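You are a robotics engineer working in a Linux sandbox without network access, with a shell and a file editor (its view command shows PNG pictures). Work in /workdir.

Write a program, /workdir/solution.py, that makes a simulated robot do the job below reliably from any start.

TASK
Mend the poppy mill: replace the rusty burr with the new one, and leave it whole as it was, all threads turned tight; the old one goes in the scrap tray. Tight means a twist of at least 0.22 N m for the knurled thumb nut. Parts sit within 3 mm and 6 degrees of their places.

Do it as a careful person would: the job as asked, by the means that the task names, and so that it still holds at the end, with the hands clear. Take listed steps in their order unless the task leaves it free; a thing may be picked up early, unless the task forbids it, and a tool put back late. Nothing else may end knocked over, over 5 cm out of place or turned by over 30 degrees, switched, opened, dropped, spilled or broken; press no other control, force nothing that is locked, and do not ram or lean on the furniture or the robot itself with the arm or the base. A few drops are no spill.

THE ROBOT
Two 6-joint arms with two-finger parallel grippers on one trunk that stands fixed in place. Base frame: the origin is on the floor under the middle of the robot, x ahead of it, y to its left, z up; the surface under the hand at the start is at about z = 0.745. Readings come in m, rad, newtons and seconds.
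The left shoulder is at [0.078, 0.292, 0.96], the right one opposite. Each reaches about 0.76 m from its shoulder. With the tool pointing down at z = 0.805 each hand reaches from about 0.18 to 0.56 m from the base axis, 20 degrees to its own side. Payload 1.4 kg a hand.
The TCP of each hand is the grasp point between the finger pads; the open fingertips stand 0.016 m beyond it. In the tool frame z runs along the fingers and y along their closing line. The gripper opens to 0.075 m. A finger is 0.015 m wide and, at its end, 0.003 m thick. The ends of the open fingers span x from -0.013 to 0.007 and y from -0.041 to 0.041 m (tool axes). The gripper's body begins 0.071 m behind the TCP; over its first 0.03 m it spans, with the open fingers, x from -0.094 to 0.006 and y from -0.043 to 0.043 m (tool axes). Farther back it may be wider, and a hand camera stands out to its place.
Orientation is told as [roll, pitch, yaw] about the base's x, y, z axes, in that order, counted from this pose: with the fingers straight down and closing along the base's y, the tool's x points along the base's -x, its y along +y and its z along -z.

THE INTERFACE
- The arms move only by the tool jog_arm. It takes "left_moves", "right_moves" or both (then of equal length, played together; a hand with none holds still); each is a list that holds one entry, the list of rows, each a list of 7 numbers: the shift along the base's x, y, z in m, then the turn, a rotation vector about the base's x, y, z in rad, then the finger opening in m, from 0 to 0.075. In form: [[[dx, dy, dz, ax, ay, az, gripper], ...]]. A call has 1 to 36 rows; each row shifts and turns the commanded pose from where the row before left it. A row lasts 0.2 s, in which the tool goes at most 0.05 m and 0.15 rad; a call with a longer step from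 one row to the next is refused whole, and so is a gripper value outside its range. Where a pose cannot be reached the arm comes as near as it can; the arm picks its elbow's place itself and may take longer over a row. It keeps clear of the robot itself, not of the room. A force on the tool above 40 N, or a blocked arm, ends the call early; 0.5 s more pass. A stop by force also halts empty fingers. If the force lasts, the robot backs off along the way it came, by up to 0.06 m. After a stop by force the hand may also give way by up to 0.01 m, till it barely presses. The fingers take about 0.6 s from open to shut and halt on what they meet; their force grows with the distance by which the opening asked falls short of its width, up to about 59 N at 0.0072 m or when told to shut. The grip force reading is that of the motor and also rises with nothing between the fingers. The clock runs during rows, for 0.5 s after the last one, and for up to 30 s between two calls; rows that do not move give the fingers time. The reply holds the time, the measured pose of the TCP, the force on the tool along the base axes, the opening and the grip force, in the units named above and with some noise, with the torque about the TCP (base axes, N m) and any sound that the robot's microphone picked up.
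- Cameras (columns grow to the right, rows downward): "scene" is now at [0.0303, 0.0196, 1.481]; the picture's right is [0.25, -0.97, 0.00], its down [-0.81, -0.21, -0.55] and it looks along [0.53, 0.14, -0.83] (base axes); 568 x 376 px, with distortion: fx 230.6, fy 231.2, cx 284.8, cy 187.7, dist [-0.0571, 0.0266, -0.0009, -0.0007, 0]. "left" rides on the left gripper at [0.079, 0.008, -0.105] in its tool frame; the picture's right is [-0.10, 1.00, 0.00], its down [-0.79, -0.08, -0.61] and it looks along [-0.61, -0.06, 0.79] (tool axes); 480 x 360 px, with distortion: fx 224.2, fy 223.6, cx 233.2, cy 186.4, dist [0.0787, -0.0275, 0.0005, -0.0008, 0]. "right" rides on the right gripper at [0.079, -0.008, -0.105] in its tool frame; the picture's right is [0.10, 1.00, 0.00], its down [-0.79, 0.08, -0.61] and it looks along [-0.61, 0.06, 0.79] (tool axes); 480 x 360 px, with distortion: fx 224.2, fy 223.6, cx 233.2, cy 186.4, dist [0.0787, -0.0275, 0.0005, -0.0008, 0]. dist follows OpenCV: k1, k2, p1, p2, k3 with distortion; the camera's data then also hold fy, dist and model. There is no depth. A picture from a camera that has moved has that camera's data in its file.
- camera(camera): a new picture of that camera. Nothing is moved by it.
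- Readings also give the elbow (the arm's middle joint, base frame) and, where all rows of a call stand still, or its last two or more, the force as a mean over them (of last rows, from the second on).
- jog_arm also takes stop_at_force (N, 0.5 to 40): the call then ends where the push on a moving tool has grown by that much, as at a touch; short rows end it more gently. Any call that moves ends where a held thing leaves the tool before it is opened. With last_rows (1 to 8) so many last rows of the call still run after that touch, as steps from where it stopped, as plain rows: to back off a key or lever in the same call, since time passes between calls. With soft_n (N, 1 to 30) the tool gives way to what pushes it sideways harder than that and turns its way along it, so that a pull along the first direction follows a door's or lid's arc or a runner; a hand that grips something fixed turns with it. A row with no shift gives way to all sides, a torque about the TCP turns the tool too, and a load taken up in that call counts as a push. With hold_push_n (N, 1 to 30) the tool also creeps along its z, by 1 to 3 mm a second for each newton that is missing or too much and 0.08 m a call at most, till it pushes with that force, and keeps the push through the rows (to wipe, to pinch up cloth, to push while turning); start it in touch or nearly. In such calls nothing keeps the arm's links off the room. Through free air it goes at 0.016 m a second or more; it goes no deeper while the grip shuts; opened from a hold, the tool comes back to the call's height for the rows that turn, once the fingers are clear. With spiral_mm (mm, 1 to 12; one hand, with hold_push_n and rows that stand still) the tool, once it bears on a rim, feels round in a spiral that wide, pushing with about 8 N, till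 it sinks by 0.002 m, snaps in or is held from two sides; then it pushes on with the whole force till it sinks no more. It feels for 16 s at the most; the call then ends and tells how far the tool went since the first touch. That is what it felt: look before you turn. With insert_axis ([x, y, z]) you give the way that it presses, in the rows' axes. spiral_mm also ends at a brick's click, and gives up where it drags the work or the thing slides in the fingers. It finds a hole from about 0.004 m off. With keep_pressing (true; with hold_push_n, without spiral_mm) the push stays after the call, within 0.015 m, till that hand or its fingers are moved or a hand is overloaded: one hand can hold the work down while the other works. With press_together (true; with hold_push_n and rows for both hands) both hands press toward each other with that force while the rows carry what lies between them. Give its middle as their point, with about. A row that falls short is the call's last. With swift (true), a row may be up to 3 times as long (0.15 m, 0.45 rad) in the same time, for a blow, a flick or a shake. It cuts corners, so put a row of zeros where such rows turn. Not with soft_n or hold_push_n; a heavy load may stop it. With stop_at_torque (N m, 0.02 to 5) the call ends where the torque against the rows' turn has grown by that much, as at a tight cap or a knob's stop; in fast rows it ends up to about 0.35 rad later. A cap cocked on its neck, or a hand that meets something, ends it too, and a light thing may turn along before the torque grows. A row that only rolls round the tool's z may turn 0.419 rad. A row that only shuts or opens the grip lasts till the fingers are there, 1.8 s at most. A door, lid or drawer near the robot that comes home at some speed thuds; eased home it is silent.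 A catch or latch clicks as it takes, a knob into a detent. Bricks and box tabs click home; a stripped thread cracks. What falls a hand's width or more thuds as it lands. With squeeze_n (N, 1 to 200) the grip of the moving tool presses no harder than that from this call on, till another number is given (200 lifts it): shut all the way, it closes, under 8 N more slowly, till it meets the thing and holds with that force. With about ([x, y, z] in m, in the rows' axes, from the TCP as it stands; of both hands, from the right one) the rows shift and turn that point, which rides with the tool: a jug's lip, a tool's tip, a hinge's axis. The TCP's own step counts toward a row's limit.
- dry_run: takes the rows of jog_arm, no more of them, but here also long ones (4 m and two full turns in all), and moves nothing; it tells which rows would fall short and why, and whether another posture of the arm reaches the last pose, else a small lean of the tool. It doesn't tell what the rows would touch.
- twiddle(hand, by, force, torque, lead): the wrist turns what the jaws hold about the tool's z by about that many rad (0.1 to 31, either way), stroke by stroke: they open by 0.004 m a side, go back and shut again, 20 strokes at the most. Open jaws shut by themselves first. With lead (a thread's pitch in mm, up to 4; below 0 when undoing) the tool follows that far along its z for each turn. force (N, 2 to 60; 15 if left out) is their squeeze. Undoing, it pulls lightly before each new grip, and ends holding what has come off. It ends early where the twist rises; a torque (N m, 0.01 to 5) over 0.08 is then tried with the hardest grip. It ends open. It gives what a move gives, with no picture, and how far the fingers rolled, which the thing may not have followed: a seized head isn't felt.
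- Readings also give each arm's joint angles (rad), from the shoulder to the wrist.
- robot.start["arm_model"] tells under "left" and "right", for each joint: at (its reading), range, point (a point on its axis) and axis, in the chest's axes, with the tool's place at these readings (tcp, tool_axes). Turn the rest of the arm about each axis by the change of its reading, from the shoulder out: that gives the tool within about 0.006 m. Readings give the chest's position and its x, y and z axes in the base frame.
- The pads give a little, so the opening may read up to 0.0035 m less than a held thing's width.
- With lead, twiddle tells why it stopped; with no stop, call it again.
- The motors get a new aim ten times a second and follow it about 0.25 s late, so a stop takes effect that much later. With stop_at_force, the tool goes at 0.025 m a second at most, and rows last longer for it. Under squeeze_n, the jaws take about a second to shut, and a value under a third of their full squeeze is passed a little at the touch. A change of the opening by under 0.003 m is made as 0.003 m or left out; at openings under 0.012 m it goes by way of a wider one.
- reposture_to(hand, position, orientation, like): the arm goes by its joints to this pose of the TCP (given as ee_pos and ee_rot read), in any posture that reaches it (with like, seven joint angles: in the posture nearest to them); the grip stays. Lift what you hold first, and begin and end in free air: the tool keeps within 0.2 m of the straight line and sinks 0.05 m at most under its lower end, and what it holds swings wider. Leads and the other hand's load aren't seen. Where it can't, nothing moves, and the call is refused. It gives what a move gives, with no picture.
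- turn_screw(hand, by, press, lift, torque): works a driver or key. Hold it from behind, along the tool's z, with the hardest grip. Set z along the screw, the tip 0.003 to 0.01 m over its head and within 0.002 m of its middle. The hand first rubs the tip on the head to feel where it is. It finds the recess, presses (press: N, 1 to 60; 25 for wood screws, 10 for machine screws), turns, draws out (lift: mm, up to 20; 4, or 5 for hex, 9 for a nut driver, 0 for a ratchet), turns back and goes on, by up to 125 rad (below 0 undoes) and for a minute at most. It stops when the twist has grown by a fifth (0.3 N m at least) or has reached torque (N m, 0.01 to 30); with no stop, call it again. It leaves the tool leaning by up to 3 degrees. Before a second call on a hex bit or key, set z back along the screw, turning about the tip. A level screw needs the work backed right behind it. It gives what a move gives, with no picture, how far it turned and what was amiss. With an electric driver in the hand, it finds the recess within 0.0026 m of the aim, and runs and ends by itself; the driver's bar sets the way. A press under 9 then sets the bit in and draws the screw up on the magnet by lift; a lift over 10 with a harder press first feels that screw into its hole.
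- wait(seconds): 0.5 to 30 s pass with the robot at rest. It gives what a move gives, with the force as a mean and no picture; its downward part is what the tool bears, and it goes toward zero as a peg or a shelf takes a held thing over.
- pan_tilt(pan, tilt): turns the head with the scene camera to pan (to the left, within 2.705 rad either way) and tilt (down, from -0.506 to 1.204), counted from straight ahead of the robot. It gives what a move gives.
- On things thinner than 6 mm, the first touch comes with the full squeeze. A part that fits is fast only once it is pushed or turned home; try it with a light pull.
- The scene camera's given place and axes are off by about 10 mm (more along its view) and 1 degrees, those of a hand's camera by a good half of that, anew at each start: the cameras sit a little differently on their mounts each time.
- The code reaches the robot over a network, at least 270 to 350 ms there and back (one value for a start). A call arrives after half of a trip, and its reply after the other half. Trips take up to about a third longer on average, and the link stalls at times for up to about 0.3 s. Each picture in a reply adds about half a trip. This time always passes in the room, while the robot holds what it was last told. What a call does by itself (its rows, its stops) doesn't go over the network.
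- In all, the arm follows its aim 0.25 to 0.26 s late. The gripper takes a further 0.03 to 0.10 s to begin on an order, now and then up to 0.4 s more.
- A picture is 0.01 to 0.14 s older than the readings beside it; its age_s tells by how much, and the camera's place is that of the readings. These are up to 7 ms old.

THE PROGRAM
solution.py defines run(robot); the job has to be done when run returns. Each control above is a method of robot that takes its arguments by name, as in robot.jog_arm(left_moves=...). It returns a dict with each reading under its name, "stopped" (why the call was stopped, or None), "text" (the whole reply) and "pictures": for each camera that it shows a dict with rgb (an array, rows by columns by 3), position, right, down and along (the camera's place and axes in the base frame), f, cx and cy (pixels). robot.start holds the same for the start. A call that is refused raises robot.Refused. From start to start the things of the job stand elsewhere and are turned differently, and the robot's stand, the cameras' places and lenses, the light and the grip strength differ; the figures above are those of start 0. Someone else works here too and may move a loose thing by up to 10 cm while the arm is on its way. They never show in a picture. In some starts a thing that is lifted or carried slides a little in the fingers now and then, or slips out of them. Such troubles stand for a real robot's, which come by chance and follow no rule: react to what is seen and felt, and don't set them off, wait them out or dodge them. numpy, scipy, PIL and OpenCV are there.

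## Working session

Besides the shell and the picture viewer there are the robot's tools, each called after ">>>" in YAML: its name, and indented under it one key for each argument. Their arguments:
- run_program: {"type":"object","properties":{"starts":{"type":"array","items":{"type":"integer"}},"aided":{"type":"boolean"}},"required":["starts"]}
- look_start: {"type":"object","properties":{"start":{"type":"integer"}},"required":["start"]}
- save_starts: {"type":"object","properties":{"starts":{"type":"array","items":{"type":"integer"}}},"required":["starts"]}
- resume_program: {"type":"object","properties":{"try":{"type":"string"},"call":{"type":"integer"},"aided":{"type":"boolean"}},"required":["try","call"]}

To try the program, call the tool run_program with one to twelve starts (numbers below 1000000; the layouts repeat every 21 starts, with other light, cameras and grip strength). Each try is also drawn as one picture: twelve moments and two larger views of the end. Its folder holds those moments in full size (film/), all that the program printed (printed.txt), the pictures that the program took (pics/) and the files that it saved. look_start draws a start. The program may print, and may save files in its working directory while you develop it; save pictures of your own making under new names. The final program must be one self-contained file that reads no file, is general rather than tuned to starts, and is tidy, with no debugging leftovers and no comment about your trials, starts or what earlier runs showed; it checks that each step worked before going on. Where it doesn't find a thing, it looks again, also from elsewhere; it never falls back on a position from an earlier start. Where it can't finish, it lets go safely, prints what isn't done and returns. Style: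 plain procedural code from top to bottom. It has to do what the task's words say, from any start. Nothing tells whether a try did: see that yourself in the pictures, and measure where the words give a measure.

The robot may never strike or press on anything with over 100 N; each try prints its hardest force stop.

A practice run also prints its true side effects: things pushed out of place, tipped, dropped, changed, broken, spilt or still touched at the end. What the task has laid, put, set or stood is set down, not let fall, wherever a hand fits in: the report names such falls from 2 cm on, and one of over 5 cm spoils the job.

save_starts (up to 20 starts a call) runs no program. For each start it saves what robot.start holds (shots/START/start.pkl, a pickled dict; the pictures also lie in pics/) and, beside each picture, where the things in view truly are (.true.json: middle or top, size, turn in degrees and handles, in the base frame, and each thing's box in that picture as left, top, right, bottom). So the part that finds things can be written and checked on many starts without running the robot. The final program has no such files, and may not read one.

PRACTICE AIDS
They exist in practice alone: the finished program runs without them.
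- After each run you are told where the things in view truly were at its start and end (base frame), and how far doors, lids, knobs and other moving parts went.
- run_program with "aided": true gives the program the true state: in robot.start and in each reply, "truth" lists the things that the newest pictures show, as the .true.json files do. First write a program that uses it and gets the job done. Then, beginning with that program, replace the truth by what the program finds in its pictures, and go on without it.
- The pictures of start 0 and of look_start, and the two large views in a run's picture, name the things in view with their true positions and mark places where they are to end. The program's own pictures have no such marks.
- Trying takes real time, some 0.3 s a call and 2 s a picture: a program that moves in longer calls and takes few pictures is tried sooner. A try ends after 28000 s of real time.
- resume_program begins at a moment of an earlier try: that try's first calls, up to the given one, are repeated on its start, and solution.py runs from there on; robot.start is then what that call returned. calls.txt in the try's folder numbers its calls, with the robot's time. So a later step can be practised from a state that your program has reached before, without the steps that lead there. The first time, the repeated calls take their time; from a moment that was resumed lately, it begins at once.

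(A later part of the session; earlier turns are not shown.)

```bash
cd /workdir; cat > yaws.py <<'E'
import sys,dev,numpy as np,glob,re
for d in sorted(sum([glob.glob(f'runs/{a}_*') for a in sys.argv[1:]],[])):
    L=open(d+'/log.txt').read().split('\n'); recs=dev.records(d)
    def at(tag):
        k=[l for l in L if tag in l]
        if not k: return None
        n=int(k[0].split()[0]); 
        for i in range(n,0,-1):
            r=recs[i][2]
            if r.get('pictures'):
                t={x['name']:x for x in r['truth']}
                if 'dark runner' in t: return [int((t[k]['yaw']-y0+180)%360-180) if k in t else None for k in('dark runner','brass hopper','mill crank')]
    y0={x['name']:x for x in recs[0][2]['truth']}.get('poppy mill foot',{}).get('yaw')
    if y0 is None: continue
    print(d[5:],'before off',at('> take_off hopper'),'runner on',at('> put_on hopper'),'hopper on',at('> put_on collar'),'nut on',at('> screw_down'),'end',at('The mill is mended'),[re.search(r'pins: (\S+)',l).group(1) for l in L if 'pins:' in l])
E
python yaws.py 034 037
```

```text
034_start10 before off [0, 0, 0] runner on [1, 103, 103] hopper on [1, 1, 1] nut on [1, 1, 1] end [0, 1, -1] ['6.9', '0.6', '5.6', '-0.6']
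034_start11 before off [0, 0, 0] runner on None hopper on None nut on None end None []
034_start12 before off [0, -1, -1] runner on [-1, -55, -55] hopper on [-1, -2, -2] nut on [-3, 20, 20] end None ['8.1', '1.9', '11.1', '4.9']
034_start13 before off [0, 0, 0] runner on [2, 154, 154] hopper on [2, 2, 2] nut on [2, 2, 2] end [2, 2, 0] ['7.0', '-0.3', '6.8', '0.8']
034_start14 before off [0, 0, 0] runner on [0, 100, 100] hopper on [0, 0, 0] nut on [0, 0, 0] end [0, 0, -3] ['7.5', '0.7', '9.5', '3.4']
034_start15 before off [-1, -3, -3] runner on [0, 71, 71] hopper on [0, -1, -1] nut on [0, -1, -1] end [0, -1, -3] ['9.7', '2.1', '8.0', '2.1']
034_start16 before off [0, 0, 0] runner on [3, 108, 108] hopper on [3, 3, 3] nut on [3, 3, 3] end [3, 3, 1] ['9.7', '3.3', '6.4', '0.7']
034_start17 before off [-55, -57, -57] runner on [1, -25, -25] hopper on [0, 3, 3] nut on [0, 3, 3] end [14, 16, 15] ['10.2', '3.6', '9.0', '3.8']
034_start2 before off [0, 0, 0] runner on None hopper on None nut on None end None []
034_start3 before off [0, 0, 0] runner on None hopper on None nut on None end None []
034_start6 before off [0, 0, 0] runner on [1, 37, 37] hopper on [1, 1, 1] nut on [1, 1, 1] end [1, 1, -1] ['9.0', '2.1', '9.0', '3.2']
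034_start7 before off [0, 0, 0] runner on [1, 105, 105] hopper on [2, 4, 4] nut on [2, 4, 4] end [2, 3, 1] ['8.9', '2.3', '8.4', '2.2']
037_start11 before off [0, 0, 0] runner on [2, 26, 26] hopper on [3, 5, 5] nut on [3, 5, 5] end [3, 5, 3] ['9.0', '1.9', '7.1', '1.0']
037_start12 before off [0, 0, 0] runner on [1, -56, -56] hopper on [1, 1, 1] nut on [1, 1, 1] end [1, 1, -1] ['9.5', '2.8', '12.7', '6.8']
037_start18 before off [0, 0, 0] runner on [0, 153, 153] hopper on [0, -3, -3] nut on [0, -3, -3] end [0, -3, -5] ['8.6', '1.0', '7.1', '6.9', '2.4']
037_start19 before off [0, 0, 0] runner on [0, 39, 40] hopper on [1, 3, 3] nut on [1, 3, 3] end [1, 3, 1] ['8.2', '1.8', '3.4', '-2.6']
037_start2 before off [0, 0, 0] runner on [1, 137, 137] hopper on [1, 1, 1] nut on [1, 1, 1] end [1, 1, -2] ['11.4', '4.1', '7.0', '1.0']
037_start21 before off [0, 0, 0] runner on [3, 92, 92] hopper on [5, 7, 7] nut on [5, 7, 7] end [5, 7, 5] ['7.4', '0.3', '7.3', '1.7']
037_start22 before off [0, 0, 0] runner on [1, 130, 130] hopper on [1, 1, 1] nut on [1, 1, 1] end [1, 0, -2] ['9.2', '2.3', '8.8', '2.6']
037_start25 before off None runner on None hopper on None nut on None end None []
037_start26 before off [0, 2, 2] runner on [1, 0, 0] hopper on [2, 2, 2] nut on [2, 2, 2] end [2, 2, 0] ['3.3', '8.9', '8.3', '9.3', '7.4', '9.3', '2.5', '7.8', '1.4']
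037_start29 before off [0, 0, 0] runner on [2, -4, -4] hopper on [2, 3, 3] nut on [2, 3, 3] end [2, 3, 1] ['9.4', '1.7', '9.1', '2.8']
037_start3 before off [0, 0, 0] runner on [1, 153, 153] hopper on [1, 0, 0] nut on [1, 0, 0] end [1, 0, -2] ['8.1', '1.1', '9.1', '3.0']
037_start30 before off [0, 0, 0] runner on [2, 106, 106] hopper on [2, 2, 2] nut on [2, 2, 2] end [2, 1, -1] ['10.1', '2.7', '10.9', '5.1']
```

```bash
cd /workdir; grep -E "yaw [0-9]|pins|spy|=== step|> (put_on|set_down|pull_off)|held" runs/037_start26/log.txt | awk '$1>=165 && $1<=345' | cut -c1-190
```

```text
169 305 held True share=0.84 n=67 d=[0.4 0.9 0.5][0. -0. 0.] hold [-6.2 -0.1 12.7] lean -20.0
169 305 > set_down left [360. 340. 0.] 1.790
173 312 spy runner [-168.2 199.9 9.2] yaw=-74.8 tilt=[0.3 0.4] ERR=[-4.2 -2.1 -0.8] true -77,0 mill yaw -103.0
177 318 === step 6
177 318 > pull_off rusty burr
179 322 yaw 0.434288740158081 rusty burr [0. 0. 48.] yaw=79.0 ERR=[0. 0. -0.] true -103,0
187 334 held True share=0.86 n=69 d=[0.1 0. 0.2][0. -0. -0.] hold [-3.3 -0.1 9.8] lean -19.7
187 334 > set_down left [300. -80. 0.] 0.650
191 342 spy rusty burr [-231. -226.7 9.8] yaw=39.5 tilt=[-0.4 0.5] ERR=[4. -5.7 3.8] true -142,0 mill yaw -103.0
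195 346 === step 7
205 368 yaw 0.7239872217178345 rusty burr [-237. -225.5 6.] yaw=35.1 ERR=[-2. -4.5 -0.] true -142,0
211 375 held True share=1.00 n=68 d=[-0.2 -0.1 -0.5][0. -0. -0.] hold [5.2 0.2 11.2] lean 23.6
217 386 > set_down right [563. -95. 4.] 0.386
220 389 spy rusty burr [35.7 -236.3 10.8] yaw=-15.2 tilt=[-0.3 -0.1] ERR=[1.7 -13.3 0.8] true 168,0 mill yaw -103.0
225 399 === step 8
225 399 > put_on new burr
227 403 yaw 0.7603913495937984 new burr [26.3 177.7 12.] yaw=75.3 ERR=[-3.7 1.7 -0.] true -107,0
229 407 yaw 0.7788253227869669 new burr [26.4 176.9 12.] yaw=75.3 ERR=[-3.6 0.9 -0.] true -107,0
235 414 held True share=0.92 n=65 d=[0.7 -0.1 -0.2][0. 0. -0.] hold [3.1 -0.1 9.2] lean 25.1
235 414 yaw 0.8100834935903549 new burr [24.4 176.9 21.1] yaw=75.1 tilt=[0.5 0.3] ERR=[-4.6 1.9 -0.9] true -107,0
235 414 > set_down left [420. 440. 0.] 0.805
239 422 spy new burr [-105.5 298.6 5.3] yaw=118.9 tilt=[-0.3 0.] ERR=[-5.5 -0.4 -0.7] true -63,0 mill yaw -103.0
245 431 yaw 0.9536269108454387 new burr [-106.3 299.3 6.] yaw=117.8 ERR=[-6.3 0.3 -0.] true -63,0
255 445 held True share=0.93 n=68 d=[0. -0. -0.1][0. -0. -0.] hold [-3.6 -0. 11.1] lean -20.4
255 445 yaw 0.8957112961345248 mill [0. 0. 76.] yaw=79.7 ERR=[0. 0. 0.] true -103,0
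255 445 yaw 0.832961360613505 new burr [8.2 35.8 177.2] yaw=77.8 tilt=[-0.6 0.2] ERR=[-0.8 -0.2 3.2] true -104,2
257 448 held True share=0.99 n=68 d=[0. -0. -0.][0. -0. -0.] hold [-3.6 -0. 11.1] lean -20.4
265 458 > try_on_pins 0.042 1.610
272 469 spy new burr [2.3 0.8 51.6] yaw=91.6 tilt=[-2. -0.8] ERR=[2.3 0.8 2.6] true -101,2 mill yaw -102.0
275 474 spy new burr [2.5 0.4 51.3] yaw=91.7 tilt=[-2. -0.8] ERR=[2.5 0.4 2.3] true -101,2 mill yaw -102.0
275 474 pins: 3.3 over seat
275 474 > try_on_pins 0.042 1.365
280 481 spy new burr [2. -0.4 57.6] yaw=80.0 tilt=[-0.8 0.1] ERR=[1. 0.6 2.6] true -112,1 mill yaw -102.0
283 486 spy new burr [2.4 -0.1 56.9] yaw=80.4 tilt=[-0.7 -0.3] ERR=[1.4 0.9 1.9] true -112,2 mill yaw -102.0
283 486 pins: 8.9 over seat
283 486 > try_on_pins 0.042 1.418
288 493 spy new burr [1.9 -0.2 57.] yaw=82.8 tilt=[-0.9 0.4] ERR=[0.9 0.8 3.] true -109,2 mill yaw -102.0
291 498 spy new burr [2.3 0.7 56.3] yaw=84.0 tilt=[-0.3 0.3] ERR=[1.3 1.7 2.3] true -108,1 mill yaw -102.0
291 498 pins: 8.3 over seat
291 498 > try_on_pins 0.042 1.313
296 504 spy new burr [1.8 0.3 58.] yaw=77.1 tilt=[-0.5 0.2] ERR=[0.8 0.3 3.] true -115,1 mill yaw -102.0
299 510 spy new burr [1.8 0.8 57.3] yaw=77.3 tilt=[-0.4 0.1] ERR=[0.8 0.8 2.3] true -115,1 mill yaw -102.0
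299 510 pins: 9.3 over seat
299 510 > try_on_pins 0.042 1.470
304 516 spy new burr [1.3 -1.4 56.5] yaw=85.6 tilt=[-0.2 0.2] ERR=[1.3 -0.4 2.5] true -107,1 mill yaw -102.0
307 521 spy new burr [1.9 -0.6 55.4] yaw=86.9 tilt=[0.4 -0.1] ERR=[0.9 -0.6 2.4] true -105,0 mill yaw -102.0
307 521 pins: 7.4 over seat
307 521 > try_on_pins 0.042 1.261
313 530 spy new burr [2.2 0.2 57.5] yaw=74.1 tilt=[-0.9 0.3] ERR=[1.2 0.2 2.5] true -118,1 mill yaw -102.0
316 535 spy new burr [1.6 0.1 57.3] yaw=74.2 tilt=[-0.9 0.3] ERR=[0.6 0.1 2.3] true -118,1 mill yaw -102.0
316 535 pins: 9.3 over seat
316 535 > try_on_pins 0.042 1.522
321 542 spy new burr [2.3 1.2 51.1] yaw=88.7 tilt=[-0.7 -0.] ERR=[2.3 1.2 3.1] true -104,1 mill yaw -102.0
324 547 spy new burr [2.1 1.3 50.5] yaw=89.6 tilt=[-0.3 -0.1] ERR=[2.1 1.3 2.5] true -103,0 mill yaw -102.0
324 547 pins: 2.5 over seat
328 551 === step 9
328 551 > put_on runner
330 556 yaw 0.8824074467023214 runner [-169.6 201. 10.] yaw=-76.7 ERR=[-5.6 -1. -0.] true -77,0
337 567 held True share=0.86 n=66 d=[0.1 -0.5 -0.5][0. -0. 0.] hold [-3.1 -0.3 14.1] lean -20.4
337 567 yaw 0.7594264497359594 runner [9.6 33.2 179.9] yaw=-101.6 tilt=[-0.6 0.4] ERR=[0.6 0.2 -0.1] true -103,2
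339 569 held True share=0.94 n=66 d=[-0. 0. -0.][0. -0. 0.] hold [-3.1 -0.3 14.1] lean -20.4
```

```bash
cd /workdir; cp -r src /tmp/src_037; cat > /tmp/e5.py <<'E'
import sys; sys.path.insert(0,'/workdir')
from ed import *
rep("FREE_TURNS = 5.6","FREE_TURNS = 6.0")
rep("BOARD_FLOOR = 0.006\n","TIPPED = 34 * DEG\nBOARD_FLOOR = 0.006\n")
rep("STAND_TOP = 0.135\n","STAND_TOP = 0.135\nSHOULDER_FRONT = 0.075\n")
func('room_to_stand','''
def room_to_body(arm, q, hand):
    """How far the hand is from the robot's own stand and shoulders, as the robot reckons it."""
    p, R, _ = forward(arm, q)
    points = p + (GRIP_POINT + hand) @ R.T
    return (points[:, 0] - np.where(points[:, 2] < STAND_TOP, STAND_FRONT, SHOULDER_FRONT)).min()
''')
rep("room_to_stand(","room_to_body(",2)
func('unscrew','''
def unscrew():
    """Turn the nut a little past the end of its thread. On the last stroke the hand pulls lightly,
    as a freed nut that sinks back onto the thread locks there."""
    arm, nut = world.left, world.nut
    low, high, lean = nut_strokes()
    reach_nut(lean)
    turns = (loose_seat(nut) - nut.p[2]) / PITCH + 0.25
    strokes = int(np.ceil(2 * np.pi * turns / (high - low)))
    for pull in [0.0] * (strokes - 1) + [0.004]:
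        grip_nut(low, lean)
        nut.p = np.r_[nut.p[:2], min(nut.p[2] + PITCH * turns / strokes, loose_seat(nut))]
        swing(arm, nut.p + (NUT_GRIP + pull) * UP, low + 2 * np.pi * turns / strokes, lean, 0.3, free=False)
    set_fingers(arm, opening_for(nut))
''')
rep("unscrew(FREE_TURNS + 0.3 - (part.p[2] - part.seat) / PITCH)","unscrew()")
rep("part.p = part.p - PITCH * UP","part.p = part.p - 0.25 * PITCH * UP")
func('check_mill','''
def check_mill(arm):
    """A picture that shows the mill where it stood, taken from where the hand is."""
    for _ in range(2):
        view = look(arm)
        if arm.part:
            sight_held(arm, view)
        if sight(arm, view, world.foot):
            world.foot.doubt = 0.0
            return view
    world.foot.doubt = 0.01
    raise Trouble("the mill is not seen where it stood")
''')
rep('''            return view
    raise Trouble(f"the {thing.name} cannot be found")
''','''            return view
    if thing.seat and not in_tray(thing):
        thing.place = "lost"
    raise Trouble(f"the {thing.name} cannot be found")
''')
func('reach_down','''
def reach_down(arm, p, R, overshoot):
    """Line the hand up a little above a point, with the finger tips clear of the table, and sink to it.
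    A hand that sinks past it by more than the overshoot is raised again."""
    arc = true_pose(arm, joints_for(arm, p, R, arm.q)[0])[2][:3, 1]
    go_exactly(arm, p + 0.005 * arc / arc[2], R, 1.5 * MM, step=0.02)
    way = np.zeros(6)
    for _ in range(6):
        if not -overshoot < arm.p[2] - p[2] < MM:
            way = creep(arm, (p[2] - arm.p[2]) / arc[2] * SHOULDER, way)
''')
func('pick_up','''
def pick_up(arm, part, choose):
    """Take a part from the table in an attitude that choose() gives for it as it lies. On the spares
    board the fingers stay above its rim, and higher still with each try. Tells whether there was an attitude."""
    rise = 0.0015
    for _ in range(6):
        choice = next(choose(), None)
        if choice is None:
            return False
        aimed_at, aimed_yaw, R = part.p, yaw_of(part.R), attitude(*choice)
        hover = part.p + part.grip * part.R[:, 2] + (part.bands[-1, 3] - part.grip + 0.03) * UP
        travel(arm, hover, R)
        view = find_on_table(arm, part)
        if part.marks is not None:
            R_known = part.R
            measure_yaw(view, part, np.pi if part.extras else np.pi / 2)
            if part.extras and abs(wrap(yaw_of(part.R) - aimed_yaw)) < 7 * DEG:
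                part.R = R_known
        if norm(part.p - aimed_at) > 0.015 or abs(wrap(yaw_of(part.R) - aimed_yaw)) > 6 * DEG:
            continue
        if norm(arm.p - hover) > 0.03:
            travel(arm, hover, R)
        arm.opening = opening_for(part)
        boarded = part is world.new and part.p[2] > 0
        reach_down(arm, part.p + part.grip * part.R[:, 2] + rise * boarded * UP, R, 2 * MM if boarded else 5 * MM)
        if grasp(arm, part):
            go(arm, arm.p + 0.015 * UP, arm.R, step=0.01, free=False)
            return True
        rise = min(rise + 0.0015, 0.004)
    raise Trouble(f"the {part.name} cannot be picked up")
''')
rep('''    world.crank_yaw, world.hopper.R = yaw, turn(yaw * UP)
''','''    world.hopper.R = turn(yaw * UP)
''')
rep('''(105, -20)]))
''','''(105, -20)]))
    world.crank_yaw = yaw_of(world.hopper.R)
''')
rep('''    others = [mill_shape() if other is world.foot else other for other in world.things
              if other is not thing and other.place in ("table", "hand") and not (other is world.tray and in_tray(thing))]
    clear = masked(view, others)
''','''    clear = only(view, thing)
''')
rep('''def look_from_head():''','''def only(view, thing):
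    """The view with all known things but one blanked out."""
    return masked(view, [mill_shape() if other is world.foot else other for other in world.things
                         if other is not thing and other.place in ("table", "hand")
                         and not (other is world.tray and in_tray(thing))])


def look_from_head():''')
rep('''def sight_held(arm, view):''','''def sight_tipped(view, reach):
    """Whether the hopper is seen tipped over onto its crank, within a reach of where it was."""
    hopper, clear = world.hopper, only(view, world.hopper)
    doubt = np.diag(np.square([5 * MM, 5 * MM, MM, DEG, DEG, 8 * DEG]))
    score, p, _ = sweep(clear, hopper, reach)
    if score < 0.45:
        return False
    fits = []
    for yaw in np.arange(0, 360, 20) * DEG:
        tipped = altered(hopper, p=p + hopper.bands[0, 0] * np.sin(TIPPED) * UP, R=turn(yaw * UP) @ turn([0, TIPPED, 0]))
        fits.append(fit(clear, altered(tipped, p=sweep(clear, tipped, 0.025)[1]), doubt))
    share, place, R = max(fits, key=lambda result: result[0])
    if share < max(0.62, fit(clear, altered(hopper, p=p, extras=[]), doubt)[0]):
        return False
    hopper.p, hopper.R, hopper.doubt = np.r_[place[:2], tipped.p[2]], R, 5 * MM
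    return True


def sight_held(arm, view):''')
func('find_fallen','''
def find_fallen(part):
    """Look for a lost part on the table, first under where it was last."""
    arm, under = part.holder or world.left, part.p * [1, 1, 0]
    spots = sorted(np.mgrid[0.28:0.56:0.26, -0.24:0.54:0.25, 0:1].reshape(3, -1).T, key=lambda spot: norm(spot - under))
    for spot, yaw, reach in [(under, 0, 0.06), (under, 70, 0.12), (under, -70, 0.12)] + [(spot, 0, 0.16) for spot in spots]:
        part.p, part.R, part.doubt = spot, turn(yaw_of(part.R) * UP), 0.02
        if spot[1] * arm.side < -0.15:
            rest(arm)
            arm = world.left if arm is world.right else world.right
        gaze(arm, spot, yaw * DEG, 5 * DEG, 0.21)
        view = look(arm)
        if (part is world.hopper and sight_tipped(view, reach)) or sight(arm, view, part, reach):
            part.place = "table"
            return rest(arm)
    part.p = under
    raise Trouble(f"the {part.name} cannot be found")


def stand_hopper_up():
    arm, hopper = world.left, world.hopper
    if not pick_up(arm, hopper, lambda: any_attitude(arm, hopper)):
        raise Trouble("the tipped hopper is out of reach")
    sight_held(arm, look(arm))
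    park(hopper, hopper.p)
''')
rep('''                find_fallen(part)
''','''                find_fallen(part)
        if world.hopper.R[2, 2] < np.cos(TIPPED / 2):
            stand_hopper_up()
''')
E
python /tmp/e5.py; grep -n "def set_down" -A12 src/d_steps.py | head -20; export OMP_NUM_THREADS=1; timeout 560 python mock.py 0 2
```

```text
107:def set_down(arm, place, yaw):
108-    """Lower the held part until it bears on what is under it, let go, and see that it lies there."""
109-    part = arm.part
110-    if norm(part.p - place) > 0.02:
111-        travel(arm, *held_pose(arm, place + 0.012 * UP, yaw))
112-    go(arm, *held_pose(arm, place - MM * UP, yaw), step=0.008, push=2.5)
113-    press(arm, 7)
114-    release(arm, "table", np.r_[part.p[:2], place[2]])
115-    go(arm, arm.p + (part.bands[-1, 3] - part.grip + 0.03) * UP, arm.R)
116-    find_on_table(arm, part)
117-
118-
119-def laying(arm, spot, lean):
5/0 mill [510. 140.] ok t=845 cpu=16 relays=['new']
      putting on the hopper: no room for turn 14
10/0 mill [488. 122.] ok t=852 cpu=16 relays=['new']
      putting on the hopper: not in view mill @ [224.   2.]
12/0 mill [435. -25.] ok t=859 cpu=18 relays=['new']
      taking off the nut: not in view mill @ [225.   8.]
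      turning the nut tight: not in view mill @ [225.   8.]
16/0 mill [454. 111.] ok t=810 cpu=13 relays=['new', 'hop']
      putting on the hopper: no room for turn 14
3/1 mill [482. 224.] ok t=807 cpu=13 relays=['new']
      putting on the hopper: no room for turn -14
10/1 mill [488. 128.] ok t=854 cpu=18 relays=['new']
      putting on the hopper: not in view mill @ [224.  -0.]
40 of 40
```

```bash
cd /workdir; export OMP_NUM_THREADS=1; cat > mkstate.py <<'E'
"""mkstate.py RUN STATE N INDEX: the state at the recover() that follows call N"""
import sys,dev,replay
run,at,n,index=sys.argv[1],*map(int,sys.argv[2:5])
def patch(sol,r):
    rec=sol.recover
    def g():
        if r.n>=n: dev.save_state(sol,r,index,f'{dev.folder(run)}/state_{r.n}.pkl'); raise dev.End(f'saved {r.n}')
        rec()
    sol.recover=g
replay.replay(run,at,own=True,patch=patch)
E
python mkstate.py 037_start3 275 285 10; ./go.sh "resume=('037_start3',285),spy=True,until=11,main=lambda sol,r:(sol.recover(),sol.run(r))"
```

```text
285 Trouble: the hopper slipped out of the fingers.
End saved 285
```

>>> resume_program:
  try: "037_start3"
  call: 285
  aided: true

```text
start 3: the program ran to its end; ended at 668 s after 101 calls; force stops 0; side effects: none; picture: runs/040_start3/film.png
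truly, at the start (base frame, m): poppy mill foot middle [0.486, 0.23, 0.821], turned -114.0 degrees; new burr middle [0.553, 0.46, 0.757], turned 147.0 degrees; dark runner middle [0.486, 0.23, 0.809], turned -114.0 degrees; brass hopper middle [0.486, 0.23, 0.837], turned -114.0 degrees; mill crank middle [0.473, 0.199, 0.868], turned -114.0 degrees; thrust collar middle [0.486, 0.23, 0.867], turned -114.0 degrees; knurled thumb nut middle [0.486, 0.23, 0.88], turned -114.0 degrees; axle cap middle [0.486, 0.23, 0.896], turned -114.0 degrees; rusty burr middle [0.486, 0.23, 0.793], turned -114.0 degrees; scrap top [0.496, -0.053, 0.749], turned -81.0 degrees; serviette middle [0.544, -0.313, 0.766], its own corners [[0.512, -0.291, 0.746], [0.521, -0.397, 0.746], [0.634, -0.313, 0.757], [0.534, -0.216, 0.746]], 22% lying open; scrap tray middle [0.496, -0.053, 0.756], turned -81.0 degrees; spares board middle [0.528, 0.442, 0.75], turned -105.0 degrees
truly, at the end (base frame, m): poppy mill foot middle [0.486, 0.23, 0.821], turned -114.0 degrees; new burr middle [0.486, 0.23, 0.793], turned 65.0 degrees; dark runner middle [0.486, 0.23, 0.809], turned -112.0 degrees; brass hopper middle [0.486, 0.23, 0.837], turned -112.0 degrees; mill crank middle [0.473, 0.198, 0.868], turned -113.0 degrees; thrust collar middle [0.382, 0.309, 0.751], turned -105.0 degrees; knurled thumb nut middle [0.301, 0.211, 0.752], turned 28.0 degrees; axle cap middle [0.365, 0.251, 0.753], turned -113.0 degrees; rusty burr middle [0.5, -0.055, 0.755], turned 167.0 degrees; scrap top [0.496, -0.053, 0.749], turned -81.0 degrees; spares board middle [0.528, 0.443, 0.75], turned -105.0 degrees; mill leaflet middle [0.773, 0.172, 0.878], turned -98.0 degrees; scrap tray middle [0.496, -0.053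, 0.756], turned -81.0 degrees; serviette middle [0.544, -0.313, 0.766], its own corners [[0.512, -0.291, 0.746], [0.521, -0.397, 0.746], [0.634, -0.313, 0.757], [0.534, -0.216, 0.746]], 22% lying open
End before step 11
calls 386 t 667.3 real 487
```

```bash
cd /workdir; grep -v -E "creep|nudge" runs/040_start3/log.txt | cut -c1-200 | head -90
```

```text
285 511 > recover
285 511 > empty_hand left
286 512 fingers 0.062 p=[-213.3 94.8 206.8] yaw=37 w=62.3
287 514 drive p=[-264.3 227.6 219.9] yaw=35 w=75.0 miss [-1.8 -1.8 -0.1] 
288 519 > empty_hand right
289 520 fingers 0.075 p=[-267.6 -708.2 219.2] yaw=-35 w=75.0
290 522 drive p=[-264.6 -709.1 214.6] yaw=-35 w=75.0 miss [-2.1 1.6 -5.4] 
291 527 > find_mill
292 529 drive p=[-110.3 36.7 219.6] yaw=-8 w=75.0 miss [0.4 1.4 -0.4] 
292 529 > find_on_table left mill
293 529 mill True share=0.84 n=215 d=[-0.1 0.4 0.7][-0. 0.1 0.1] sweep=0.93 | 
293 529 > find_fallen hopper
294 532 drive p=[-272.7 111. 213.7] yaw=9 w=75.0 miss [3. 0.8 3.7] 
296 536 drive p=[-261.7 228.6 219.5] yaw=34 w=75.0 miss [0.8 -0.7 -0.5] 
296 536 > pick_up left hopper 
297 538 drive p=[-216.4 89.1 87.8] yaw=36 w=75.0 miss [-2. -0.2 1.4] 
297 538 > find_on_table left hopper
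298 538 table True share=0.85 n=130 d=[-0.4 0.2 -0.9][-0. -0.4 0.4] sweep=0.86 | hopper [-215.8 89.6 32.2] yaw=45.9 ERR=[0.2 2.6 -0.8] true 37,34
298 538 yaw 0.3516937124226944 hopper [-215.8 89.6 32.2] yaw=40.9 ERR=[0.2 2.6 -0.8] true 37,34
298 538 > reach_down left [287. 331. 33.] 0.005
299 541 drive p=[-211.5 91.9 39.2] yaw=36 w=75.0 miss [-1.1 0.7 0.8] 
302 545 fingers 0.0 p=[-216.9 90.2 33.8] yaw=36 w=54.2
302 545 grasp True w=54.2
303 546 drive p=[-216.7 89.4 50.] yaw=36 w=54.2 miss [1.3 -0.7 2.1] z=29.5 
304 546 held True share=0.31 n=84 d=[1. 0.2 -0.7][2. -3.6 0.3] hold [12.7 -5. 23.] lean 34.6
304 546 > park hopper [278. 319. 27.]
304 546 > set_down left [300. 340. 0.] 1.736
305 552 drive p=[-202.5 96.2 38.5] yaw=102 w=54.2 miss [1.3 -0.2 -0.] z=12.0 
306 554 drive push 2.5 p=[-203.8 95.5 25.9] yaw=100 w=54.2 miss [-0.8 -1.1 -0.6] z=-0.7 F=-0.3
307 555 drive push 7 p=[-203.5 95.4 26.2] yaw=100 w=54.2 miss [0.2 -0.1 0.3] z=-0.4 F=-2.3
308 555 spy hopper [-202.1 98.3 23.1] yaw=106.5 tilt=[-0.3 0.2] ERR=[-1.1 3.3 -1.9] true 101,3 mill yaw -114.0
309 557 fingers 0.0 p=[-203.6 95.6 26.2] yaw=100 w=54.2
310 558 fingers 0.075 p=[-204.8 95.4 26.4] yaw=100 w=75.0
311 560 drive p=[-204.7 95.4 81.6] yaw=100 w=75.0 miss [0.2 -0. 2.1] 
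311 560 > find_on_table left hopper
312 560 table True share=0.70 n=129 d=[0.8 -1.7 -0.4][0. 0.3 -0.] sweep=0.72 | hopper [-200.7 96.7 23.5] yaw=106.6 ERR=[-0.7 1.7 -0.5] true 101,0
312 560 === step 10
312 560 > put_on hopper
312 560 > fetch hopper -1.970 0.000
312 560 > pick_up left hopper 
313 563 drive p=[-200.3 96.8 77.8] yaw=102 w=75.0 miss [0.4 0.1 -0.2] 
313 563 > find_on_table left hopper
314 563 table True share=0.86 n=117 d=[1.6 2.2 -0.2][-0. 0. -0.] sweep=0.77 | hopper [-199.3 98.6 23.5] yaw=106.6 ERR=[0.7 3.6 -0.5] true 101,0
314 563 yaw 0.531616296227041 hopper [-199.3 98.6 23.5] yaw=101.9 ERR=[0.7 3.6 -0.5] true 101,0
314 563 > reach_down left [303. 339. 25.] 0.005
315 566 drive p=[-194.3 99.7 30.9] yaw=102 w=75.0 miss [0.4 -0.5 0.9] 
318 570 fingers 0.0 p=[-200. 95.9 25.1] yaw=101 w=54.2
318 570 grasp True w=54.2
319 571 drive p=[-196.4 96.6 42.7] yaw=101 w=54.2 miss [5.2 0.9 3.6] z=17.6 
319 571 > thread_on hopper -1.970
320 578 drive p=[-10.9 -37.4 191.5] yaw=-113 w=54.2 miss [4.8 0.1 5.4] z=166.4 
321 578 held True share=0.76 n=103 d=[-0.8 1.3 -1.7][0.4 1.3 -0.] hold [-1.6 -1.3 26.7] lean -0.2
321 578 mill True share=0.92 n=179 d=[-4.1 -0.1 -2.4][-0.3 0.9 0.1] sweep=0.99 | hopper [-10.1 -39.7 190.] yaw=-108.1 tilt=[-0.8 -0.1] ERR=[-1.1 0.3 0.] true -113,0
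322 581 drive p=[4.9 2.9 191.5] yaw=-113 w=54.2 miss [3.7 1.8 4.7] z=164.7 
323 581 held True share=0.73 n=103 d=[0. 0. -0.][-0. 0. -0.] hold [-1.6 -1.3 26.7] lean -0.2
323 581 mill True share=1.00 n=129 d=[-0.6 2.6 -1.9][0.4 -0.1 -0.3] sweep=0.98 | hopper [5. 0.6 189.8] yaw=-107.3 tilt=[-0.6 0.8] ERR=[0. 0.6 0.8] true -113,1
324 583 drive p=[5.4 0.1 187.5] yaw=-113 w=54.2 miss [4.3 -1.1 2.8] z=160.8 
331 589 held True share=0.72 n=103 d=[0. 0. -0.][-0. -0. -0.] hold [-1.6 -1.3 26.7] lean -0.2
331 589 mill True share=1.00 n=130 d=[-0.5 -1.5 -0.][-0.1 0. 0.] sweep=0.98 | hopper [1.1 0.9 184.2] yaw=-107.5 tilt=[0.4 0.5] ERR=[0.1 0.9 0.2] true -113,1
338 598 drive push 2.5 p=[3.3 2.5 170.1] yaw=-113 w=54.2 miss [0.8 0.5 -5.] z=143.5 F=-5.2
338 598 > slide_home hopper 0.068
338 598 > try_on_pins 0.068 -1.817
339 600 drive p=[2.1 0.5 107.1] yaw=-113 w=54.2 miss [3.1 -1. 1.9] z=80.4 
340 602 drive p=[2.5 0.7 112.9] yaw=-104 w=54.2 miss [1.5 -0.6 4.2] z=86.2 
341 603 drive p=[2.7 0.5 108.] yaw=-104 w=54.2 miss [1.7 -0.8 3.3] z=81.3 
342 605 drive push 3 p=[4.8 1.1 102.7] yaw=-104 w=54.2 miss [1.6 0.1 2.5] z=76.0 F=3.3
343 606 drive push 8 p=[4.2 1.3 102.6] yaw=-104 w=54.2 miss [-0.6 0.2 -0.1] z=75.9 F=1.3
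344 606 spy hopper [3.3 -0.1 99.4] yaw=-98.7 tilt=[-0.8 0.6] ERR=[2.3 -0.1 1.4] true -104,0 mill yaw -114.0
344 606 > rock left 12
346 611 drive push 8 p=[3.6 1.5 101.1] yaw=-104 w=54.2 miss [-0. -0.2 0.7] z=74.4 F=2.3
347 611 spy hopper [2.7 0.2 97.9] yaw=-99.1 tilt=[-0.4 0.6] ERR=[2.7 0.2 1.9] true -105,0 mill yaw -114.0
347 611 pins: 6.4 over seat
347 611 > try_on_pins 0.068 -2.061
348 613 drive push -3 p=[3.1 1. 107.9] yaw=-105 w=54.2 miss [4.2 -0.6 2.7] z=81.2 F=-7.3
349 615 drive p=[3.2 2. 105.5] yaw=-118 w=54.2 miss [1.9 0.9 -3.2] z=78.8 
350 617 drive push 3 p=[5.2 -0.9 103.5] yaw=-118 w=54.2 miss [1.6 -1.6 3.3] z=76.8 F=3.5
351 618 drive push 8 p=[4.2 -0.8 102.3] yaw=-118 w=54.2 miss [-1.1 0.1 -1.2] z=75.6 F=2.4
352 620 drive push 8 p=[4.2 -0.6 102.3] yaw=-118 w=54.2 miss [-0. 0.2 -0.] z=75.6 F=1.5
353 620 spy hopper [2.9 -1.7 99.1] yaw=-113.0 tilt=[-0.6 0.1] ERR=[1.9 -0.7 2.1] true -118,0 mill yaw -114.0
353 620 > rock left 12
355 625 drive push 8 p=[4.5 -0.7 102.1] yaw=-118 w=54.2 miss [0.4 -0.3 1.] z=75.4 F=3.5
356 625 spy hopper [3.2 -1.7 98.9] yaw=-113.2 tilt=[-0.6 -0.] ERR=[2.2 -0.7 1.9] true -119,1 mill yaw -114.0
356 625 pins: 7.4 over seat
356 625 > try_on_pins 0.068 -2.009
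357 627 drive push -3 p=[3.7 2.3 108.9] yaw=-118 w=54.2 miss [4.7 0.9 3.7] z=82.1 F=-6.8
358 628 drive p=[2. -0.1 109.1] yaw=-116 w=54.2 miss [0.7 -1.2 0.4] z=82.4 
359 630 drive push 3 p=[4.4 1.9 101.6] yaw=-115 w=54.2 miss [0.9 1.1 1.3] z=74.9 F=0.9
360 631 drive push 8 p=[3.9 1.2 101.2] yaw=-115 w=54.2 miss [-0.6 -0.7 -0.4] z=74.5 F=2.1
361 631 spy hopper [2.7 0.1 98.] yaw=-109.9 tilt=[-0.5 0.2] ERR=[2.7 0.1 2.] true -116,1 mill yaw -114.0
361 631 > rock left 12
```

```bash
cd /workdir; cat > margins.py <<'E'
import sys,glob,re,numpy as np
for d in sorted(sum([glob.glob(f'runs/{a}_*') for a in sys.argv[1:]],[])):
    L=open(d+'/log.txt').read().split('\n'); T='\n'.join(L)
    tries=[];on=False
    for l in L:
        if '> thread_on' in l: on=True; tries.append([l.split()[4][:3],1])
        elif '> slide_home' in l or 'EXC' in l: on=False
        elif on and 'drive push -1 ' in l: tries[-1][1]+=1
    sh=[float(x) for x in re.findall(r'mill True share=([\d.]+)',T)]; tb=[float(x) for x in re.findall(r'table True share=([\d.]+)',T)]
    tw=re.findall(r'twist ([\d.]+) Tz (\S+)',T)
    print(d[5:].ljust(13),'axle',' '.join(f'{a}{b}' for a,b in tries),'| mill min %.2f F%d'%(min(sh),T.count('mill False')),'| table min %.2f F%d'%(min(tb),T.count('table False')),'| heldF',T.count('held False'),'graspF',T.count('grasp False'),'camF',T.count('camera False'),'yaw0',len(re.findall(r'yaw 0\.0 ',T)),'pins',T.count('pins:'),'rock',T.count('> rock')-T.count('pins:'),'| tw',tw[-1:] , set(re.findall(r'heard: ([a-z, ]+)',T)))
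E
python margins.py 037 034
```

```text
034_start10   axle new1 run1 hop1 col1 nut1 cap1 | mill min 0.78 F0 | table min 0.76 F0 | heldF 0 graspF 0 camF 0 yaw0 0 pins 4 rock 1 | tw [('0.48', '0.47')] {'snap', 'pop'}
034_start11   axle  | mill min 0.64 F1 | table min 0.77 F1 | heldF 0 graspF 18 camF 0 yaw0 0 pins 0 rock 0 | tw [] {'pop'}
034_start12   axle new1 run1 hop1 col1 nut1 | mill min 0.68 F0 | table min 0.62 F0 | heldF 0 graspF 0 camF 0 yaw0 3 pins 4 rock 3 | tw [('0.55', '0.52')] {'pop'}
034_start13   axle new1 run1 run1 hop1 col1 nut2 cap1 | mill min 0.68 F0 | table min 0.74 F0 | heldF 0 graspF 0 camF 0 yaw0 0 pins 4 rock 1 | tw [('0.43', '0.47')] {'snap', 'pop'}
034_start14   axle new1 run1 hop1 col1 nut1 cap1 | mill min 0.76 F0 | table min 0.79 F0 | heldF 0 graspF 0 camF 0 yaw0 0 pins 4 rock 1 | tw [('0.47', '0.44')] {'snap', 'pop'}
034_start15   axle new1 run1 hop1 col1 nut1 cap17 | mill min 0.74 F1 | table min 0.81 F0 | heldF 0 graspF 0 camF 0 yaw0 0 pins 4 rock 1 | tw [('0.47', '0.49')] {'snap', 'pop'}
034_start16   axle new1 run1 hop1 col1 nut1 cap1 | mill min 0.67 F0 | table min 0.71 F0 | heldF 0 graspF 0 camF 0 yaw0 0 pins 4 rock 1 | tw [('0.42', '0.41')] {'snap', 'pop'}
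034_start17   axle new1 run2 hop1 col1 nut1 cap1 | mill min 0.68 F0 | table min 0.71 F0 | heldF 0 graspF 3 camF 0 yaw0 0 pins 4 rock 0 | tw [('0.55', '0.6')] {'snap', 'pop'}
034_start2    axle  | mill min 0.74 F0 | table min 0.84 F0 | heldF 0 graspF 0 camF 0 yaw0 0 pins 0 rock 0 | tw [] {'pop'}
034_start3    axle new1 | mill min 0.68 F0 | table min 0.59 F1 | heldF 0 graspF 0 camF 0 yaw0 0 pins 0 rock 0 | tw [] {'pop'}
034_start6    axle new1 run1 hop2 col2 nut1 cap1 | mill min 0.66 F0 | table min 0.77 F0 | heldF 0 graspF 0 camF 0 yaw0 0 pins 4 rock 0 | tw [('0.68', '0.63')] {'snap', 'pop'}
034_start7    axle new1 run1 hop1 col1 nut1 cap2 | mill min 0.75 F0 | table min 0.77 F0 | heldF 0 graspF 0 camF 0 yaw0 0 pins 4 rock 1 | tw [('0.43', '0.42')] {'snap', 'pop'}
037_start11   axle new1 run2 hop1 col1 nut2 cap1 | mill min 0.73 F0 | table min 0.69 F0 | heldF 1 graspF 0 camF 0 yaw0 0 pins 4 rock 2 | tw [('0.45', '0.51')] {'snap', 'pop'}
037_start12   axle new3 run2 hop2 col1 nut1 cap1 | mill min 0.78 F1 | table min 0.69 F2 | heldF 0 graspF 1 camF 0 yaw0 0 pins 4 rock 0 | tw [('0.42', '0.44')] {'snap', 'pop'}
037_start18   axle new1 run2 hop1 col1 nut1 cap4 | mill min 0.69 F0 | table min 0.73 F0 | heldF 0 graspF 1 camF 0 yaw0 0 pins 5 rock 0 | tw [('0.46', '0.46')] {'snap', 'pop'}
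037_start19   axle new1 run1 hop15 col1 nut1 cap1 | mill min 0.69 F0 | table min 0.74 F0 | heldF 0 graspF 0 camF 0 yaw0 0 pins 4 rock 1 | tw [('0.40', '0.41')] {'snap', 'pop'}
037_start2    axle new2 run1 hop1 col1 nut1 cap1 | mill min 0.76 F0 | table min 0.83 F0 | heldF 0 graspF 0 camF 0 yaw0 0 pins 4 rock 1 | tw [('0.79', '0.77')] {'snap', 'pop'}
037_start21   axle new2 run2 hop2 col1 nut1 cap2 | mill min 0.70 F0 | table min 0.74 F0 | heldF 0 graspF 0 camF 0 yaw0 0 pins 4 rock 1 | tw [('0.56', '0.53')] {'snap', 'pop'}
037_start22   axle new1 run1 hop1 col1 nut1 cap1 | mill min 0.69 F0 | table min 0.72 F0 | heldF 0 graspF 1 camF 0 yaw0 0 pins 4 rock 1 | tw [('0.51', '0.52')] {'snap', 'pop'}
037_start25   axle  | mill min 0.71 F10 | table min 0.96 F0 | heldF 0 graspF 0 camF 0 yaw0 0 pins 0 rock 2 | tw [] {'pop'}
037_start26   axle new1 run2 hop3 col1 nut1 cap1 | mill min 0.73 F0 | table min 0.75 F0 | heldF 0 graspF 0 camF 0 yaw0 0 pins 9 rock 1 | tw [('0.66', '0.62')] {'snap', 'pop'}
037_start29   axle new2 run1 hop1 col2 nut1 nut1 cap1 | mill min 0.72 F0 | table min 0.69 F1 | heldF 0 graspF 1 camF 0 yaw0 0 pins 4 rock 1 | tw [('0.47', '0.47')] {'snap', 'thud ', 'pop'}
037_start3    axle new1 run1 hop1 hop11 col1 nut1 cap2 | mill min 0.66 F0 | table min 0.55 F10 | heldF 1 graspF 0 camF 0 yaw0 0 pins 4 rock 1 | tw [('0.43', '0.49')] {'snap', 'pop'}
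037_start30   axle new1 run1 hop1 col1 nut1 cap1 | mill min 0.72 F0 | table min 0.75 F0 | heldF 0 graspF 0 camF 0 yaw0 0 pins 4 rock 1 | tw [('0.41', '0.45')] {'snap', 'pop'}
```

```bash
cd /workdir; for s in 2 26 21 30; do grep -E "twist" runs/037_start$s/log.txt | tail -7 | cut -d' ' -f1,4,6 | paste -s -d'|'; done; grep -B8 "twist 0.79" runs/037_start2/log.txt | cut -c1-150; n=$(grep -n "> thread_on hopper" runs/037_start19/log.txt | head -1 | cut -d: -f1); sed -n "$((n-12)),$((n+125))p" runs/037_start19/log.txt | grep -v -E "creep|nudge" | cut -c1-200 | head -64
```

```text
426 -0.01 0.13|428 -0.08 0.07|433 0.05 0.11|435 0.15 0.2|437 0.38 0.4|439 0.00 0.06|441 0.79 0.77
572 0.03 0.06|574 0.09 0.1|579 0.09 0.13|581 0.10 0.12|583 0.27 0.26|585 0.33 0.34|590 0.66 0.62
486 0.03 0.11|488 0.05 0.07|490 0.06 0.12|495 0.22 0.31|497 0.28 0.31|499 0.39 0.38|501 0.56 0.53
484 0.02 0.1|486 0.05 0.12|488 -0.05 0.1|493 0.04 0.1|495 0.12 0.21|497 0.29 0.33|499 0.41 0.45
433 782 twist 0.05 Tz 0.11
434 785 drive p=[-0.1 -0. 137.7] yaw=-12 w=34.9 miss [-0.1 -0. -0.8] 
435 786 twist 0.15 Tz 0.2
436 788 drive p=[0.7 -1.2 138.1] yaw=-56 w=34.9 miss [0.7 -1.2 -0.4] 
437 789 twist 0.38 Tz 0.4
438 790 drive p=[0.4 -2. 138.2] yaw=-73 w=34.0 miss [0.4 -2. -0.3] 
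439 791 twist 0.00 Tz 0.06
440 793 drive p=[-0.9 -4. 138.5] yaw=-114 w=33.6 miss [-0.9 -4. 0.] 
441 794 twist 0.79 Tz 0.77
276 520 table True share=0.86 n=117 d=[-0.5 -0.1 0.][-0.2 -0. 0.] sweep=0.73 | hopper [-212.3 71.7 23.5] yaw=-87.3 ERR=[1.7 -0.3 -0.5] true -87,0
276 520 yaw 0.33335120796571494 hopper [-212.3 71.7 23.5] yaw=-87.4 ERR=[1.7 -0.3 -0.5] true -87,0
276 520 > reach_down left [257. 240. 25.] 
277 522 drive p=[-210.1 68.2 29.2] yaw=-82 w=75.0 miss [-2.1 -0.7 -0.8] 
282 528 fingers 0.0 p=[-213.8 71.1 24.1] yaw=-83 w=54.0
282 528 grasp True w=54.0
283 530 drive p=[-213.5 70.8 40.3] yaw=-83 w=54.0 miss [1.4 -0.7 2.1] z=16.3 
283 530 > thread_on hopper -2.216
284 534 drive p=[-23.5 -36.5 191.] yaw=-127 w=54.0 miss [2.7 -1.8 5.9] z=166.9 
285 534 held True share=0.37 n=89 d=[-0.8 -5.1 -0.3][-0.7 0.6 -0.] hold [-3.7 0.1 27.6] lean -0.9
285 534 mill True share=0.92 n=186 d=[-2.1 2.7 -2.1][-0.3 0.9 0.1] sweep=0.98 | hopper [-26.3 -42.6 188.3] yaw=-131.7 tilt=[-3.7 -0.1] ERR=[-3.3 -3.6 -3.7] true -128,3
286 537 drive p=[4.7 2.4 190.4] yaw=-127 w=54.0 miss [2.5 0. 2.7] z=162.7 
287 537 held True share=0.58 n=106 d=[0. -0. -0.][0. 0. -0.] hold [-3.7 0.1 27.6] lean -0.9
287 537 mill True share=0.94 n=119 d=[-1.5 1.2 -2.1][0.2 0.1 -0.1] sweep=0.98 | hopper [3.5 0.6 187.8] yaw=-131.6 tilt=[-0.8 -0.] ERR=[-2.5 -3.4 -3.2] true -128,1
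288 539 drive p=[4.9 1.3 186.6] yaw=-127 w=54.0 miss [2.7 -1.1 0.9] z=158.8 
295 548 drive push 2.5 p=[3.7 2.1 179.7] yaw=-127 w=54.0 miss [0.3 -0.5 3.5] z=152.0 F=-1.2
296 550 drive push 2.5 p=[3.6 1.6 179.6] yaw=-127 w=54.0 miss [0.6 -0.7 7.] z=151.9 F=2.6
297 551 drive push -1 p=[4. 2.2 187.2] yaw=-127 w=54.0 miss [1.3 0.5 5.1] z=159.5 F=-2.8
298 551 held True share=0.60 n=106 d=[-0. -0. 0.][0. -0. -0.] hold [-3.7 0.1 27.6] lean -0.9
298 551 mill True share=0.97 n=119 d=[0.8 -0.1 1.1][-0. -0.3 -0.1] sweep=0.98 | hopper [1.5 0.2 181.8] yaw=-131.5 tilt=[-0.3 0.3] ERR=[-1.5 -2.8 -3.2] true -128,1
305 560 drive push 2.5 p=[5.5 1.2 178.5] yaw=-127 w=54.0 miss [0.9 -0.9 2.3] z=150.8 F=-0.2
306 562 drive push 2.5 p=[5.4 0.8 178.1] yaw=-127 w=54.0 miss [0.4 -0.6 6.7] z=150.4 F=0.8
307 564 drive push -1 p=[6. 0.7 189.1] yaw=-127 w=54.0 miss [1.5 -0.2 7.] z=161.4 F=-2.7
308 564 held True share=0.61 n=106 d=[-0. -0. 0.][0. -0. -0.] hold [-3.7 0.1 27.6] lean -0.9
308 564 mill True share=0.96 n=117 d=[-0.1 -0.8 -0.1][-0. -0. 0.1] sweep=0.98 | hopper [3.9 -0.7 185.] yaw=-131.7 tilt=[-1.2 0.5] ERR=[-2.1 -3.7 -3.] true -128,1
314 573 drive push 2.5 p=[4.7 3.3 178.7] yaw=-127 w=54.0 miss [1. 0.1 2.5] z=151.0 F=2.5
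315 574 drive push 2.5 p=[4.7 3.3 178.3] yaw=-127 w=54.0 miss [0.6 -0.4 6.8] z=150.6 F=2.5
316 576 drive push -1 p=[5.8 3.5 188.1] yaw=-127 w=54.0 miss [2. 0.2 6.] z=160.4 F=-2.9
317 576 held True share=0.62 n=106 d=[-0. -0. 0.][0. -0. -0.] hold [-3.7 0.1 27.6] lean -0.9
317 576 mill True share=0.96 n=117 d=[0.3 1.3 0.1][0.2 -0. 0.1] sweep=0.98 | hopper [3.1 0.7 183.8] yaw=-131.7 tilt=[-0.9 0.5] ERR=[-1.9 -2.3 -3.2] true -128,1
321 582 drive push 2.5 p=[4.3 3.1 178.8] yaw=-127 w=54.0 miss [1. -1.1 2.6] z=151.1 F=1.5
322 584 drive push 2.5 p=[4.2 2.9 178.4] yaw=-127 w=54.0 miss [0.5 -0.5 6.7] z=150.7 F=0.5
323 586 drive push -1 p=[5.7 2.6 189.8] yaw=-127 w=54.0 miss [2.4 -0.4 7.7] z=162.1 F=-2.8
324 586 held True share=0.62 n=106 d=[-0. -0. 0.][0. -0. -0.] hold [-3.7 0.1 27.6] lean -0.9
324 586 mill True share=0.97 n=115 d=[-0.2 -0.5 0.1][-0.1 0. -0.] sweep=0.98 | hopper [3.3 0.6 185.5] yaw=-131.7 tilt=[-1.4 0.6] ERR=[-1.7 -3.4 -3.5] true -128,2
325 588 drive p=[3.1 1.7 188.6] yaw=-127 w=54.0 miss [1.8 -2.2 2.9] z=160.9 
332 594 held True share=0.59 n=106 d=[-0. -0. 0.][0. -0. -0.] hold [-3.7 0.1 27.6] lean -0.9
332 594 mill True share=0.98 n=124 d=[-0.7 -0.6 -0.7][-0.1 0.2 -0.1] sweep=0.98 | hopper [-0.6 1.4 184.1] yaw=-131.6 tilt=[-0.4 0.5] ERR=[-1.6 -2.6 -3.9] true -128,1
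335 600 drive push 2.5 p=[2.7 3.6 179.] yaw=-127 w=54.0 miss [0.9 -0.9 2.9] z=151.3 F=2.6
336 601 drive push 2.5 p=[2.7 3.7 178.6] yaw=-127 w=54.0 miss [0.6 -0.2 6.6] z=150.9 F=1.1
337 603 drive push -1 p=[3.6 3.6 187.8] yaw=-127 w=54.0 miss [1.8 -0.1 5.7] z=160.1 F=-3.1
338 603 held True share=0.64 n=106 d=[-0. -0. 0.][0. -0. -0.] hold [-3.7 0.1 27.6] lean -0.9
338 603 mill True share=0.99 n=121 d=[0.7 0.7 0.3][0.1 -0.1 -0.] sweep=0.98 | hopper [0.8 1.1 183.2] yaw=-131.6 tilt=[-0.7 0.6] ERR=[-2.2 -2.9 -2.8] true -128,1
343 611 drive push 2.5 p=[0.3 2.2 178.7] yaw=-127 w=54.0 miss [-0. -0.4 2.6] z=151.0 F=2.4
344 612 drive push 2.5 p=[0.4 2.2 178.6] yaw=-127 w=54.0 miss [0.7 -0.3 7.] z=150.9 F=3.0
345 614 drive push -1 p=[0.8 2.3 187.6] yaw=-127 w=54.0 miss [1.2 0.1 5.5] z=160.0 F=-3.4
346 614 held True share=0.64 n=106 d=[-0. -0. 0.][0. -0. -0.] hold [-3.7 0.1 27.6] lean -0.9
346 614 mill True share=0.97 n=127 d=[-0.3 -0.6 -0.][-0. 0.1 -0.] sweep=0.98 | hopper [-1.7 0.5 183.3] yaw=-131.6 tilt=[-0.7 1.] ERR=[-2.7 -2.5 -3.7] true -128,1
350 621 drive push 2.5 p=[1.6 1.4 178.2] yaw=-127 w=54.0 miss [-0.1 -0.5 2.] z=150.5 F=0.9
351 622 drive push 2.5 p=[1.2 0.3 176.9] yaw=-127 w=54.0 miss [0.2 -1.4 5.8] z=149.3 F=-0.1
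352 624 drive push 2.5 p=[1.1 -0.5 176.6] yaw=-127 w=54.0 miss [0.5 -1.1 6.8] z=148.9 F=2.3
353 626 drive push -1 p=[1.5 -0.6 188.] yaw=-127 w=54.0 miss [1.1 -0.1 5.9] z=160.3 F=-2.6
354 626 held True share=0.65 n=106 d=[-0. -0. 0.][0. -0. -0.] hold [-3.7 0.1 27.6] lean -0.9
354 626 mill True share=0.99 n=134 d=[-0.2 -0. 0.][-0. -0. 0.1] sweep=0.98 | hopper [-0.5 -2.8 183.7] yaw=-131.8 tilt=[-1.2 2.] ERR=[-2.5 -2.8 -3.3] true -128,2
355 628 drive p=[4. 2.9 186.9] yaw=-127 w=54.0 miss [0.9 2. 1.2] z=159.2 
359 634 drive push 2.5 p=[3.7 1. 178.] yaw=-127 w=54.0 miss [0.3 0.1 1.8] z=150.4 F=-0.6
360 635 drive push 2.5 p=[3.8 1.1 177.8] yaw=-127 w=54.0 miss [0.6 -0.2 6.9] z=150.2 F=2.3
361 637 drive push -1 p=[3.2 2.3 186.7] yaw=-126 w=54.0 miss [0.3 1.2 4.6] z=159.0 F=-4.6
362 637 held True share=0.67 n=106 d=[-0. -0. 0.][0. -0. -0.] hold [-3.7 0.1 27.6] lean -0.9
362 637 mill True share=0.95 n=124 d=[0.1 1. 0.3][0.2 -0.1 0.] sweep=0.98 | hopper [0.9 -0.5 182.] yaw=-131.1 tilt=[-0.5 1.1] ERR=[-2.1 -2.5 -4.] true -127,1
368 646 drive push 2.5 p=[5.8 2.6 178.] yaw=-127 w=54.0 miss [0.3 -0.6 1.7] z=150.3 F=-0.5
369 647 drive push 2.5 p=[5.8 2. 177.5] yaw=-127 w=54.0 miss [0.6 -1. 6.6] z=149.8 F=3.1
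370 649 drive push -1 p=[5.5 2.7 184.4] yaw=-126 w=54.0 miss [0.5 0.7 2.3] z=156.7 F=-5.6
371 649 held True share=0.66 n=106 d=[-0. -0. 0.][0. -0. -0.] hold [-3.7 0.1 27.6] lean -0.9
```

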